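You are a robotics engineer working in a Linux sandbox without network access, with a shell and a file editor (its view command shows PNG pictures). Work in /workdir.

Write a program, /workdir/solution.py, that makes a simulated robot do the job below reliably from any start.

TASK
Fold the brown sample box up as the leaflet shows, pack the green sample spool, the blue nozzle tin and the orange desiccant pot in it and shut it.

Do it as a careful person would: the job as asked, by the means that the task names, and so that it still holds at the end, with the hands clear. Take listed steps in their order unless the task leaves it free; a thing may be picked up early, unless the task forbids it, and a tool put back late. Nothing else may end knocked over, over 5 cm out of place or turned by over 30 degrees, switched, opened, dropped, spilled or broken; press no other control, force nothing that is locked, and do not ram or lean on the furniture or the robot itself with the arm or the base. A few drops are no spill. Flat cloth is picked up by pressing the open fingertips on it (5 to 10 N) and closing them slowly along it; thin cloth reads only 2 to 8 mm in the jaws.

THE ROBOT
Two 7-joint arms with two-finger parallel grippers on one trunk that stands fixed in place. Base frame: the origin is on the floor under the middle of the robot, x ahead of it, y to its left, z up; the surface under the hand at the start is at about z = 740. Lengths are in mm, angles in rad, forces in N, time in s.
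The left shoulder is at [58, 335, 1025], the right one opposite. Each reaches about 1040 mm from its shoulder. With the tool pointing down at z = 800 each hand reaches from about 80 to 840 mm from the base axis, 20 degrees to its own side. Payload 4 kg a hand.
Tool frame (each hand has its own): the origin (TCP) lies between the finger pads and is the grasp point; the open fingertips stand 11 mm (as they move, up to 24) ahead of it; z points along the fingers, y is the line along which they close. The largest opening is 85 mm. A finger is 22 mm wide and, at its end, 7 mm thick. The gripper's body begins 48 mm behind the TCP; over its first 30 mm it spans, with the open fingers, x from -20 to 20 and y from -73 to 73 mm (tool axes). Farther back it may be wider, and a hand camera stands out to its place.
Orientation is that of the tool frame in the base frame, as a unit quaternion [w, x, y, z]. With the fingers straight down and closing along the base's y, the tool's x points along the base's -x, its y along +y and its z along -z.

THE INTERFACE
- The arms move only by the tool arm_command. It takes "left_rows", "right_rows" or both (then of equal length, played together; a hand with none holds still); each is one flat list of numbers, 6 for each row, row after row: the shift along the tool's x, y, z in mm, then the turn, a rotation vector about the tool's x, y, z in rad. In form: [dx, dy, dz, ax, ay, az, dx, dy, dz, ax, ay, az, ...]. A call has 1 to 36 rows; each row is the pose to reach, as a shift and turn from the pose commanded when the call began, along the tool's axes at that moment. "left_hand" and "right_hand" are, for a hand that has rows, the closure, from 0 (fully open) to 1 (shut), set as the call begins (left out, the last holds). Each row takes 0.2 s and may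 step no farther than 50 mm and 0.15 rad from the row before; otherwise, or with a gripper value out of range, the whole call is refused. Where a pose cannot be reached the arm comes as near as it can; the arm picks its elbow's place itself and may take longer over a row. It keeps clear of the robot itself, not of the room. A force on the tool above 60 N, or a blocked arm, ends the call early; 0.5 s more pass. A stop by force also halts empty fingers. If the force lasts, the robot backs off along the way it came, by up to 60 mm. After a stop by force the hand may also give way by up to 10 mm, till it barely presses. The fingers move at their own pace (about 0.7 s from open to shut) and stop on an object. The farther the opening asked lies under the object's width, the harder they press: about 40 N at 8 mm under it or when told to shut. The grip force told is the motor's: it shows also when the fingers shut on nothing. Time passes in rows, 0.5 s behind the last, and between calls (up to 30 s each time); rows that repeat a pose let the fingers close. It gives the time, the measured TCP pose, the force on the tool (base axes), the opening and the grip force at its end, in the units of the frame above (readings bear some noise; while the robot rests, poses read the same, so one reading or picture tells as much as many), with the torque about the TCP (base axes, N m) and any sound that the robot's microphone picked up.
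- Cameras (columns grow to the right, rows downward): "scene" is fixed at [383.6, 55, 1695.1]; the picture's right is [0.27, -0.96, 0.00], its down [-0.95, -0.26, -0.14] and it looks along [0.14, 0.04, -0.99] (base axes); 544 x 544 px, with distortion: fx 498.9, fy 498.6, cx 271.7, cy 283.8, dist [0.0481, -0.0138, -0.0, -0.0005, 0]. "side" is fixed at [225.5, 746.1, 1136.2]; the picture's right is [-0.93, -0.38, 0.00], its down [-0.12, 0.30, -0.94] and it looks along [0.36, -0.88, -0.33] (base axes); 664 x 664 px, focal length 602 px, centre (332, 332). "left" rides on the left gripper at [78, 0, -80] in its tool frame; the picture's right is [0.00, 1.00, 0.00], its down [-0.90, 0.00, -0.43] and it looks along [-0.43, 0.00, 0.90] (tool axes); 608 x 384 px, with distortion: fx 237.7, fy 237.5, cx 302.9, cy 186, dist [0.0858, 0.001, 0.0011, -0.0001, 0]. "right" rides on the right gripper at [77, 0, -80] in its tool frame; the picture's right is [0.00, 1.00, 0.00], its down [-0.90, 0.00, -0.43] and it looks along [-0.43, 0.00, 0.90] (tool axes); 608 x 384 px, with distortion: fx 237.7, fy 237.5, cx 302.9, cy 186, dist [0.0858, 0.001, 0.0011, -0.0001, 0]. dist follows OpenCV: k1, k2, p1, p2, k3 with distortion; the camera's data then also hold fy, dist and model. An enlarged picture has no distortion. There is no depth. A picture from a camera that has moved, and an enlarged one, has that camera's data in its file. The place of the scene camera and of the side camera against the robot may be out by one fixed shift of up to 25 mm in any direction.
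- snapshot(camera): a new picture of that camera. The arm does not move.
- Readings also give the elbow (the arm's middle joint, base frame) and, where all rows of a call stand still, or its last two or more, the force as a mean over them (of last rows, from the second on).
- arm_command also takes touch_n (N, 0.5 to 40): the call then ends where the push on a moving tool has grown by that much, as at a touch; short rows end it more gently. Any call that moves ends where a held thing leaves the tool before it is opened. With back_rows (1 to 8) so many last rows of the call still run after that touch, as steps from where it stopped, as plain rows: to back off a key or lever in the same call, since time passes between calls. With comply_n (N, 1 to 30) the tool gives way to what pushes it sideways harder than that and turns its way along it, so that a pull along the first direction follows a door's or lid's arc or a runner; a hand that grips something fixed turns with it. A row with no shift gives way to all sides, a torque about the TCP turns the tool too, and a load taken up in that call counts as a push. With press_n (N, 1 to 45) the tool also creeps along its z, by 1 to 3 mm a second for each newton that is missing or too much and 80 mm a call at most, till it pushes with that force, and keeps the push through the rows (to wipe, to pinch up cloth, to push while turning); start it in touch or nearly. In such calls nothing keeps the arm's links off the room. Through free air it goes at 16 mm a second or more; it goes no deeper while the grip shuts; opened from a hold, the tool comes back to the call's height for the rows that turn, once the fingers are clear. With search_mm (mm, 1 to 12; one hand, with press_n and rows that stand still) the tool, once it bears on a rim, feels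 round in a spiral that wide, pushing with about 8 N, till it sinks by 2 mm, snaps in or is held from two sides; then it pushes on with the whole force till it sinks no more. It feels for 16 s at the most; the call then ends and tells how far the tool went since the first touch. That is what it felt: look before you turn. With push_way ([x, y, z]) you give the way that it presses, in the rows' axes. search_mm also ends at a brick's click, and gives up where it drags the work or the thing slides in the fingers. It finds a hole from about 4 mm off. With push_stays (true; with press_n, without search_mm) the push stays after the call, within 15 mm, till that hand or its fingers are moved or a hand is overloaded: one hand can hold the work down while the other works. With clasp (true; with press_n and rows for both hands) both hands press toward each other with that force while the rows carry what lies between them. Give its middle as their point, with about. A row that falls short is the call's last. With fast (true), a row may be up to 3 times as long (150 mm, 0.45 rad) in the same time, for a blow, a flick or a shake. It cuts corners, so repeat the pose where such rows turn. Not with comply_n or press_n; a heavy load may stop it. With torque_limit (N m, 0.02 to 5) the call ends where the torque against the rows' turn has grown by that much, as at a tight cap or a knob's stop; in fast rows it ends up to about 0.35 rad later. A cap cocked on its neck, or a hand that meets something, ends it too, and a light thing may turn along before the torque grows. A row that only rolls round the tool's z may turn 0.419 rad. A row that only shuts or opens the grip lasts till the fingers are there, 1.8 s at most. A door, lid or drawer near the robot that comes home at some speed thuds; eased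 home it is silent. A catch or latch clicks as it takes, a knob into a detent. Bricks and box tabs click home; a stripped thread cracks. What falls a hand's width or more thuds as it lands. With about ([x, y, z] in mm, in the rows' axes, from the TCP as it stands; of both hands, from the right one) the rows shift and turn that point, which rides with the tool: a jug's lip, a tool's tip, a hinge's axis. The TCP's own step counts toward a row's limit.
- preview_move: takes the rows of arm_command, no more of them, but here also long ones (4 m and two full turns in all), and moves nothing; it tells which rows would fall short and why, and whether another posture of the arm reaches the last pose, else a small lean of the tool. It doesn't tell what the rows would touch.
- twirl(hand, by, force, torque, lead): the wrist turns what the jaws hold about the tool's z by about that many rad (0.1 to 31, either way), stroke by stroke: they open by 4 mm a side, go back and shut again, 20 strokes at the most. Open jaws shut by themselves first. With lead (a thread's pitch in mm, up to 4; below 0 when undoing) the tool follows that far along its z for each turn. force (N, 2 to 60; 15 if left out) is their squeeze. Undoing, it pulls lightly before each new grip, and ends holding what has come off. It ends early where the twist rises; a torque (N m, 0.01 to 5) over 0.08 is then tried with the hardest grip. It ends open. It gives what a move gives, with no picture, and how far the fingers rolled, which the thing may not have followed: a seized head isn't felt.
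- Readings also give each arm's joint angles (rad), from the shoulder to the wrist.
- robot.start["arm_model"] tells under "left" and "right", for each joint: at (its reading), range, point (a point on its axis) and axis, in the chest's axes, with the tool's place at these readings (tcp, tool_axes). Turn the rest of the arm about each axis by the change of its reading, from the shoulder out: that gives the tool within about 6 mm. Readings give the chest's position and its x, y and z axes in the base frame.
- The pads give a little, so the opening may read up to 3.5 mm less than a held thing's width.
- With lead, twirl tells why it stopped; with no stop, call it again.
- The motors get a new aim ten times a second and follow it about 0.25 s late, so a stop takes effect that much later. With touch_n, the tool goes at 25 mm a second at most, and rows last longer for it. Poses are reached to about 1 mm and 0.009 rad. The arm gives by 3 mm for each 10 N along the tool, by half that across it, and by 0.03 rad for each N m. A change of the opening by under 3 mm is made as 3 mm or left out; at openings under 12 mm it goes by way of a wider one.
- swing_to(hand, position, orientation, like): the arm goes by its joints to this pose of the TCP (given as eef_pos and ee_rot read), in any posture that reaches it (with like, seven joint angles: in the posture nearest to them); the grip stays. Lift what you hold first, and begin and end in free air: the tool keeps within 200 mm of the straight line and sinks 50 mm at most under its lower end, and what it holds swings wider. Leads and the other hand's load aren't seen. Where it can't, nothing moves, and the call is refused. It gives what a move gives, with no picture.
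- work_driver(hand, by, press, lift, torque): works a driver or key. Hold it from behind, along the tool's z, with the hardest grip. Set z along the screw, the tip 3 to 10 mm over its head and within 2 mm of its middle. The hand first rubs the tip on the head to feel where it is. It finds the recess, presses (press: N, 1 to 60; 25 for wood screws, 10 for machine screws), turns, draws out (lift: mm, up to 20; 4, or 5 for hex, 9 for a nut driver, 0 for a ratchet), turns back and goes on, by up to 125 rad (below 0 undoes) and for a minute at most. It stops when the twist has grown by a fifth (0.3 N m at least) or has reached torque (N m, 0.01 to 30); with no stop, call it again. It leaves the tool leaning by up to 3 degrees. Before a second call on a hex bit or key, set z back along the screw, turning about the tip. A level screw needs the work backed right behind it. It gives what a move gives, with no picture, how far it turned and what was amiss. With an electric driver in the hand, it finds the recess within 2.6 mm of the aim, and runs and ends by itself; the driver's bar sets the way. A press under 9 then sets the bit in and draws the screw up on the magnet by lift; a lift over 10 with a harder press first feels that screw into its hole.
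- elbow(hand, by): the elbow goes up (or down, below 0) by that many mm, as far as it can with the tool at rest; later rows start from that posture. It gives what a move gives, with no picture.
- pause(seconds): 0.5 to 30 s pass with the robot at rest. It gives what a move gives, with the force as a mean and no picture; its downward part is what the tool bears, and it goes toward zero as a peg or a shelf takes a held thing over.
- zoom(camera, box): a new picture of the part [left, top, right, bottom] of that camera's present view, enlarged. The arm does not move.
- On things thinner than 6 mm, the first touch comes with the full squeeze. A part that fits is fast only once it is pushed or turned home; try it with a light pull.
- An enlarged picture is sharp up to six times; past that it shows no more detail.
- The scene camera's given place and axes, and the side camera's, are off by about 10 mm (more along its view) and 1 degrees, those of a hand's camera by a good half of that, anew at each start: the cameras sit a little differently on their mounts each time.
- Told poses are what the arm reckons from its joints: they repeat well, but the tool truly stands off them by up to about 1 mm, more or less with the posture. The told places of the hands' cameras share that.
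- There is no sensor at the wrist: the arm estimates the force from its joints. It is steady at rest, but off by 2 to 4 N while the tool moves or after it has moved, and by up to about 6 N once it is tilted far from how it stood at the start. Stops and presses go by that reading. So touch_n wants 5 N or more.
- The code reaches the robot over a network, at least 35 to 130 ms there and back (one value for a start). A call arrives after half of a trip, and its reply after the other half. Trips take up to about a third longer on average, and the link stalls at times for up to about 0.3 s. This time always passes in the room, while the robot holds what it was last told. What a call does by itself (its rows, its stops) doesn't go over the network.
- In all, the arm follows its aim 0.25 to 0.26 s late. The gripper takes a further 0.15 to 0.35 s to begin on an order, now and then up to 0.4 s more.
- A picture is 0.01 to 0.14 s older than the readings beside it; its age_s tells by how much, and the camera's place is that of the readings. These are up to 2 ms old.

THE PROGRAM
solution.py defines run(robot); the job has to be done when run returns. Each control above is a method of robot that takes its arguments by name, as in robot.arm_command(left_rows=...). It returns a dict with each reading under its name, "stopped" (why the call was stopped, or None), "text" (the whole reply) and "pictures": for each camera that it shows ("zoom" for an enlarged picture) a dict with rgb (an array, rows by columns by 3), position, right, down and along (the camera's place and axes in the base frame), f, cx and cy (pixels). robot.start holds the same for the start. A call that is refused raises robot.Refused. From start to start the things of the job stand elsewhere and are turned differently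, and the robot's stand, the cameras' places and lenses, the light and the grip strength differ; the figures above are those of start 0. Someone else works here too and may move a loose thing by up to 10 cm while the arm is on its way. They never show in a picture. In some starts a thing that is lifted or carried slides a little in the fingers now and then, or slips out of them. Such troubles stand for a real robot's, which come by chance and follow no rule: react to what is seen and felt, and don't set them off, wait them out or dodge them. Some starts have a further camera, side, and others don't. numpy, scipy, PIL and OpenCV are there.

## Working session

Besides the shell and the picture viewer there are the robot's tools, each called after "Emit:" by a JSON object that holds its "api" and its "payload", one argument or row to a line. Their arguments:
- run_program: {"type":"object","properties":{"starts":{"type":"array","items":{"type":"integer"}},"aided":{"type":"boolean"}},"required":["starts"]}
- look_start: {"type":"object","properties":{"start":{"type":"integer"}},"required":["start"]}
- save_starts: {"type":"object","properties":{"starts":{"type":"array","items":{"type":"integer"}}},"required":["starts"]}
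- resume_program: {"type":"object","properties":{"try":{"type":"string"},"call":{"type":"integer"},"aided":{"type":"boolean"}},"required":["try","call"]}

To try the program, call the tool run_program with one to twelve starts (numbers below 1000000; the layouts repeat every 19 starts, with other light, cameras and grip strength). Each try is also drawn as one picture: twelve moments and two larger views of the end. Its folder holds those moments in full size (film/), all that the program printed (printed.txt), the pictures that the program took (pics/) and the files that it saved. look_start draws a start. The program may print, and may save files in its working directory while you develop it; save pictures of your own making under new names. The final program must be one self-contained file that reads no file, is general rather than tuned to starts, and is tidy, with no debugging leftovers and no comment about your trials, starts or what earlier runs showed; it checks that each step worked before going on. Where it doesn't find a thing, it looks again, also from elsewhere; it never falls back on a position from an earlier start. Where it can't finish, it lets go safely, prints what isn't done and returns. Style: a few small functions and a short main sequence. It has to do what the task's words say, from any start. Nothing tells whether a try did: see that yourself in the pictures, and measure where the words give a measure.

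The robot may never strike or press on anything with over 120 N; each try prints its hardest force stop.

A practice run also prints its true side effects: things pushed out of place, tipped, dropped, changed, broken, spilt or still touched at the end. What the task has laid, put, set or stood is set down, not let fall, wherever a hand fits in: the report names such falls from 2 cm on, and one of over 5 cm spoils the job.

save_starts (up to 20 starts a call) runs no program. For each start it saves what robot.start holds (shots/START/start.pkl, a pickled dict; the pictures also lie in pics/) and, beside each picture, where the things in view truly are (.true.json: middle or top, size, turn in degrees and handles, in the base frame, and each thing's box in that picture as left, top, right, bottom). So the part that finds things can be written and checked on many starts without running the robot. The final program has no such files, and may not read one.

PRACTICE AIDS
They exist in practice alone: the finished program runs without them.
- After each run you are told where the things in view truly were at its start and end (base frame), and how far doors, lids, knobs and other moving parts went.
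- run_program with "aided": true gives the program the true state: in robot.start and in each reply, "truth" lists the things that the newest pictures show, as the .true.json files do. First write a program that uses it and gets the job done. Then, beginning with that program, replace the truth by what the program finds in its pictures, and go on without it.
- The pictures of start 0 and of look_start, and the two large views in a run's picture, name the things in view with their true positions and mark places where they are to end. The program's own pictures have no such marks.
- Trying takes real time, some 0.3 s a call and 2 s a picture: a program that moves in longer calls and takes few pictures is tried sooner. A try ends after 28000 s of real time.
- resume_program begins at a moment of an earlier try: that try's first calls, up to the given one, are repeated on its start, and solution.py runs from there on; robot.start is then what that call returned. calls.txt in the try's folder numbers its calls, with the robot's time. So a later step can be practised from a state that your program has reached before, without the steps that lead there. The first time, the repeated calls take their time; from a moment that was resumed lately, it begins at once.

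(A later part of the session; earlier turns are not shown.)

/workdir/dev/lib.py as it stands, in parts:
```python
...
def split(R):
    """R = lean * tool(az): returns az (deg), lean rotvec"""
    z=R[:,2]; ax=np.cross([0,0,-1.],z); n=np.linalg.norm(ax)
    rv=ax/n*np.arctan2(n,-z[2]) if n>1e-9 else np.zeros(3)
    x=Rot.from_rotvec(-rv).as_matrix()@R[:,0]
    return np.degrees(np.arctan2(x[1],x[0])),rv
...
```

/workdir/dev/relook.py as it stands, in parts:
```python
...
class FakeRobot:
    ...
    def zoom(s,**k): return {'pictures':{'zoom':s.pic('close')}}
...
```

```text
truly, parts that move: brown sample box left front ear turns from 90 (shut) to 0 (open) degrees: -0 at the start, -56.6 to 142.6 on the way, 89.5 at the end; brown sample box left side turns from 90 (shut) to 0 (open) degrees: 0 at the start, 0 to 153.9 on the way, 89.8 at the end; brown sample box left back ear turns from 90 (shut) to 0 (open) degrees: 0 at the start, -56.6 to 143.2 on the way, 89.3 at the end; brown sample box front wall turns from 90 (shut) to 0 (open) degrees: -0 at the start, -0.1 to 90.7 on the way, 89.3 at the end; brown sample box wall top turns from 90 (shut) to 0 (open) degrees: -0 at the start, -0.1 to 98.5 on the way, 91.4 at the end; brown sample box inner wall turns from 90 (shut) to 0 (open) degrees: 0 at the start, -0.1 to 109.4 on the way, 87.6 at the end; brown sample box back wall turns from 90 (shut) to 0 (open) degrees: -0 at the start, -0.4 to 90.7 on the way, 86.9 at the end; brown sample box left lid wing turns from 90 (shut) to 0 (open) degrees: 0 at the start, -1.9 to 160.8 on the way, 90.3 at the end
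The box is folded, packed and shut.

start 65: the program ran to its end; ended at 754 s after 386 calls; force stops 0; side effects: none; picture: runs/114_start65/film.png
truly, at the start (base frame, mm): brown sample box middle [595.0, 10.0, 742.0], turned 0.0 degrees; green sample spool middle [362.0, 5.0, 752.0], turned 90.0 degrees; brown sample box inside top [595.0, 12.0, 743.0], turned 0.0 degrees; blue nozzle tin middle [411.0, -289.0, 750.0], turned -151.0 degrees; orange desiccant pot middle [367.0, -93.0, 754.0], turned 97.0 degrees; brown sample box left lid wing middle [493.0, 187.0, 743.0], turned to 0.0 degrees (shut 90.0, open 0.0); brown sample box lid middle [595.0, 184.0, 743.0], turned to 0.2 degrees (shut 90.0, open 0.0); brown sample box left back ear middle [483.0, 99.0, 742.0], turned to 0.0 degrees (shut 90.0, open 0.0); brown sample box back wall middle [595.0, 100.0, 742.0], turned to 0.5 degrees (shut 90.0, open 0.0); brown sample box lid flap middle [595.0, 264.0, 744.0], turned to -0.0 degrees (shut 90.0, open 0.0); brown sample box left side middle [483.0, 10.0, 742.0], turned to -0.0 degrees (shut 90.0, open 0.0); brown sample box inner wall middle [595.0, -127.0, 742.0], turned to 0.0 degrees (shut 90.0, open 0.0); brown sample box right lid wing middle [698.0, 187.0, 743.0], turned to 0.0 degrees (shut 90.0, open 0.0); brown sample box wall top middle [595.0, -104.0, 742.0], turned to 0.0 degrees (shut 90.0, open 0.0); brown sample box right back ear middle [707.0, 99.0, 742.0], turned to 0.0 degrees (shut 90.0, open 0.0); brown sample box front wall middle [595.0, -80.0, 742.0], turned to 0.0 degrees (shut 90.0, open 0.0)
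truly, at the end (base frame, mm): brown sample box middle [465.0, -65.0, 741.0], turned -12.0 degrees; green sample spool middle [421.0, -46.0, 755.0], turned 78.0 degrees; brown sample box inside top [466.0, -64.0, 743.0], turned -12.0 degrees; blue nozzle tin middle [517.0, -68.0, 753.0], turned -100.0 degrees; orange desiccant pot middle [474.0, -44.0, 757.0], turned 85.0 degrees; yellow cloth middle [563.0, 429.0, 758.0], its own corners [[491.0, 500.0, 743.0], [561.0, 422.0, 743.0], [688.0, 384.0, 743.0], [494.0, 416.0, 743.0]], 25% lying open; brown sample box wall top middle [452.0, -130.0, 783.0], turned to 87.8 degrees (shut 90.0, open 0.0); brown sample box front wall middle [451.0, -133.0, 762.0], turned to 89.3 degrees (shut 90.0, open 0.0); brown sample box left front ear middle [387.0, -117.0, 762.0], turned to 89.5 degrees (shut 90.0, open 0.0); brown sample box inner wall middle [452.0, -126.0, 763.0], turned to 91.2 degrees (shut 90.0, open 0.0); brown sample box lid flap middle [453.0, -122.0, 763.0], turned to 85.1 degrees (shut 90.0, open 0.0); brown sample box right front ear middle [516.0, -143.0, 762.0], turned to 89.5 degrees (shut 90.0, open 0.0); brown sample box lid middle [467.0, -59.0, 781.0], turned to 94.4 degrees (shut 90.0, open 0.0); brown sample box left side middle [376.0, -47.0, 762.0], turned to 89.8 degrees (shut 90.0, open 0.0); brown sample box left lid wing middle [381.0, -43.0, 765.0], turned to 90.0 degrees (shut 90.0, open 0.0); brown sample box right side middle [555.0, -84.0, 762.0], turned to 90.0 degrees (shut 90.0, open 0.0)
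truly, parts that move: brown sample box left lid wing turns from 90 (shut) to 0 (open) degrees: 0 at the start, 0 to 155.8 on the way, 90 at the end; brown sample box lid turns from 90 (shut) to 0 (open) degrees: 0.2 at the start, -8.5 to 94.4 on the way, 94.4 at the end; brown sample box left back ear turns from 90 (shut) to 0 (open) degrees: 0 at the start, -53.1 to 167.1 on the way, 90.1 at the end; brown sample box back wall turns from 90 (shut) to 0 (open) degrees: 0.5 at the start, -0.4 to 91 on the way, 86.9 at the end; brown sample box lid flap turns from 90 (shut) to 0 (open) degrees: -0 at the start, -0 to 104.4 on the way, 85.1 at the end; brown sample box left side turns from 90 (shut) to 0 (open) degrees: -0 at the start, -0 to 152.9 on the way, 89.8 at the end; brown sample box inner wall turns from 90 (shut) to 0 (open) degrees: 0 at the start, 0 to 109.5 on the way, 91.2 at the end; brown sample box right lid wing turns from 90 (shut) to 0 (open) degrees: 0 at the start, 0 to 170.4 on the way, 100 at the end
The box is folded, packed and shut.

start 66: the program ran to its end; ended at 753 s after 390 calls; force stops 0; side effects: none; picture: runs/114_start66/film.png
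truly, at the start (base frame, mm): brown sample box middle [507.0, 125.0, 741.0], turned -20.0 degrees; green sample spool middle [349.0, 320.0, 752.0], turned -43.0 degrees; brown sample box inside top [507.0, 127.0, 743.0], turned -20.0 degrees; blue nozzle tin middle [317.0, -98.0, 750.0], turned -50.0 degrees; orange desiccant pot middle [389.0, -45.0, 754.0], turned -169.0 degrees; brown sample box inner wall middle [460.0, -4.0, 741.0], turned to 0.0 degrees (shut 90.0, open 0.0); brown sample box right front ear middle [581.0, 1.0, 741.0], turned to -0.0 degrees (shut 90.0, open 0.0); brown sample box wall top middle [468.0, 18.0, 741.0], turned to -0.0 degrees (shut 90.0, open 0.0); brown sample box front wall middle [476.0, 41.0, 741.0], turned to -0.0 degrees (shut 90.0, open 0.0); brown sample box left lid wing middle [471.0, 326.0, 741.0], turned to 0.0 degrees (shut 90.0, open 0.0); brown sample box lid flap middle [594.0, 364.0, 741.0], turned to 0.0 degrees (shut 90.0, open 0.0); brown sample box lid middle [566.0, 289.0, 741.0], turned to 0.0 degrees (shut 90.0, open 0.0); brown sample box left back ear middle [432.0, 247.0, 741.0], turned to 0.0 degrees (shut 90.0, open 0.0); brown sample box right side middle [612.0, 87.0, 741.0], turned to 0.0 degrees (shut 90.0, open 0.0); brown sample box back wall middle [537.0, 209.0, 741.0], turned to -0.0 degrees (shut 90.0, open 0.0); brown sample box left front ear middle [370.0, 78.0, 741.0], turned to -0.0 degrees (shut 90.0, open 0.0)
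truly, at the end (base frame, mm): brown sample box middle [440.0, -17.0, 741.0], turned 0.0 degrees; green sample spool middle [392.0, -8.0, 755.0], turned -28.0 degrees; brown sample box inside top [440.0, -16.0, 743.0], turned 0.0 degrees; blue nozzle tin middle [489.0, -11.0, 753.0], turned -90.0 degrees; orange desiccant pot middle [444.0, 4.0, 757.0], turned -154.0 degrees; planet carrier middle [569.0, -446.0, 758.0], turned -81.0 degrees; ring gear middle [529.0, -572.0, 754.0], turned -108.0 degrees; yellow cloth middle [512.0, 629.0, 758.0], its own corners [[441.0, 700.0, 743.0], [511.0, 622.0, 743.0], [637.0, 584.0, 743.0], [444.0, 616.0, 743.0]], 25% lying open; brown sample box left front ear middle [375.0, -83.0, 762.0], turned to 89.5 degrees (shut 90.0, open 0.0); brown sample box wall top middle [440.0, -83.0, 783.0], turned to 89.3 degrees (shut 90.0, open 0.0); brown sample box front wall middle [440.0, -87.0, 762.0], turned to 89.3 degrees (shut 90.0, open 0.0); brown sample box inner wall middle [440.0, -80.0, 762.0], turned to 89.7 degrees (shut 90.0, open 0.0); brown sample box lid flap middle [440.0, -75.0, 764.0], turned to 86.5 degrees (shut 90.0, open 0.0); brown sample box right front ear middle [507.0, -83.0, 762.0], turned to 89.5 degrees (shut 90.0, open 0.0); brown sample box left back ear middle [372.0, 48.0, 762.0], turned to 89.4 degrees (shut 90.0, open 0.0); brown sample box back wall middle [440.0, 53.0, 762.0], turned to 87.9 degrees (shut 90.0, open 0.0)
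truly, parts that move: brown sample box inner wall turns from 90 (shut) to 0 (open) degrees: 0 at the start, 0 to 108.9 on the way, 89.7 at the end; brown sample box right front ear turns from 90 (shut) to 0 (open) degrees: -0 at the start, -27.9 to 143.9 on the way, 89.5 at the end; brown sample box wall top turns from 90 (shut) to 0 (open) degrees: -0 at the start, -0 to 97.6 on the way, 89.3 at the end; brown sample box front wall turns from 90 (shut) to 0 (open) degrees: -0 at the start, -0.1 to 90.8 on the way, 89.3 at the end; brown sample box left lid wing turns from 90 (shut) to 0 (open) degrees: 0 at the start, 0 to 157.9 on the way, 92.6 at the end; brown sample box lid flap turns from 90 (shut) to 0 (open) degrees: 0 at the start, 0 to 101.6 on the way, 86.5 at the end; brown sample box lid turns from 90 (shut) to 0 (open) degrees: 0 at the start, -11.5 to 93.1 on the way, 93.1 at the end; brown sample box left back ear turns from 90 (shut) to 0 (open) degrees: 0 at the start, -51.5 to 148.2 on the way, 89.4 at the end
The box is folded, packed and shut.
```

```bash
cd /workdir; cat > dev/ends.py <<'E'
import sys,glob,cv2,numpy as np
ims=[]
for d in sorted(glob.glob(f'/workdir/runs/{sys.argv[1]}_*')):
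    f=sorted(glob.glob(d+'/pics/*zoom.png'),key=lambda f:int(f.split('/')[-1].split('_')[0]))[-1]
    im=cv2.resize(cv2.imread(f),(250,250),interpolation=cv2.INTER_AREA); cv2.putText(im,d.split('start')[1],(4,18),0,.6,(0,0,255),2); ims.append(im)
ims+=[0*ims[0]]*(-len(ims)%5)
cv2.imwrite('/tmp/a.png',np.vstack([np.hstack(ims[i:i+5]) for i in range(0,len(ims),5)]))
E
python3 dev/ends.py 114; for d in runs/114_*; do echo $d $(cat $d/printed.txt | cut -c1-100); done
```

```text
runs/114_start57 The box is folded, packed and shut.
runs/114_start58 The box is folded, packed and shut.
runs/114_start59 The box is folded, packed and shut.
runs/114_start60 The box is folded, packed and shut.
runs/114_start61 The box is folded, packed and shut.
runs/114_start62 The box is folded, packed and shut.
runs/114_start63 The box is folded, packed and shut.
runs/114_start64 The box is folded, packed and shut.
runs/114_start65 The box is folded, packed and shut.
runs/114_start66 The box is folded, packed and shut.
```

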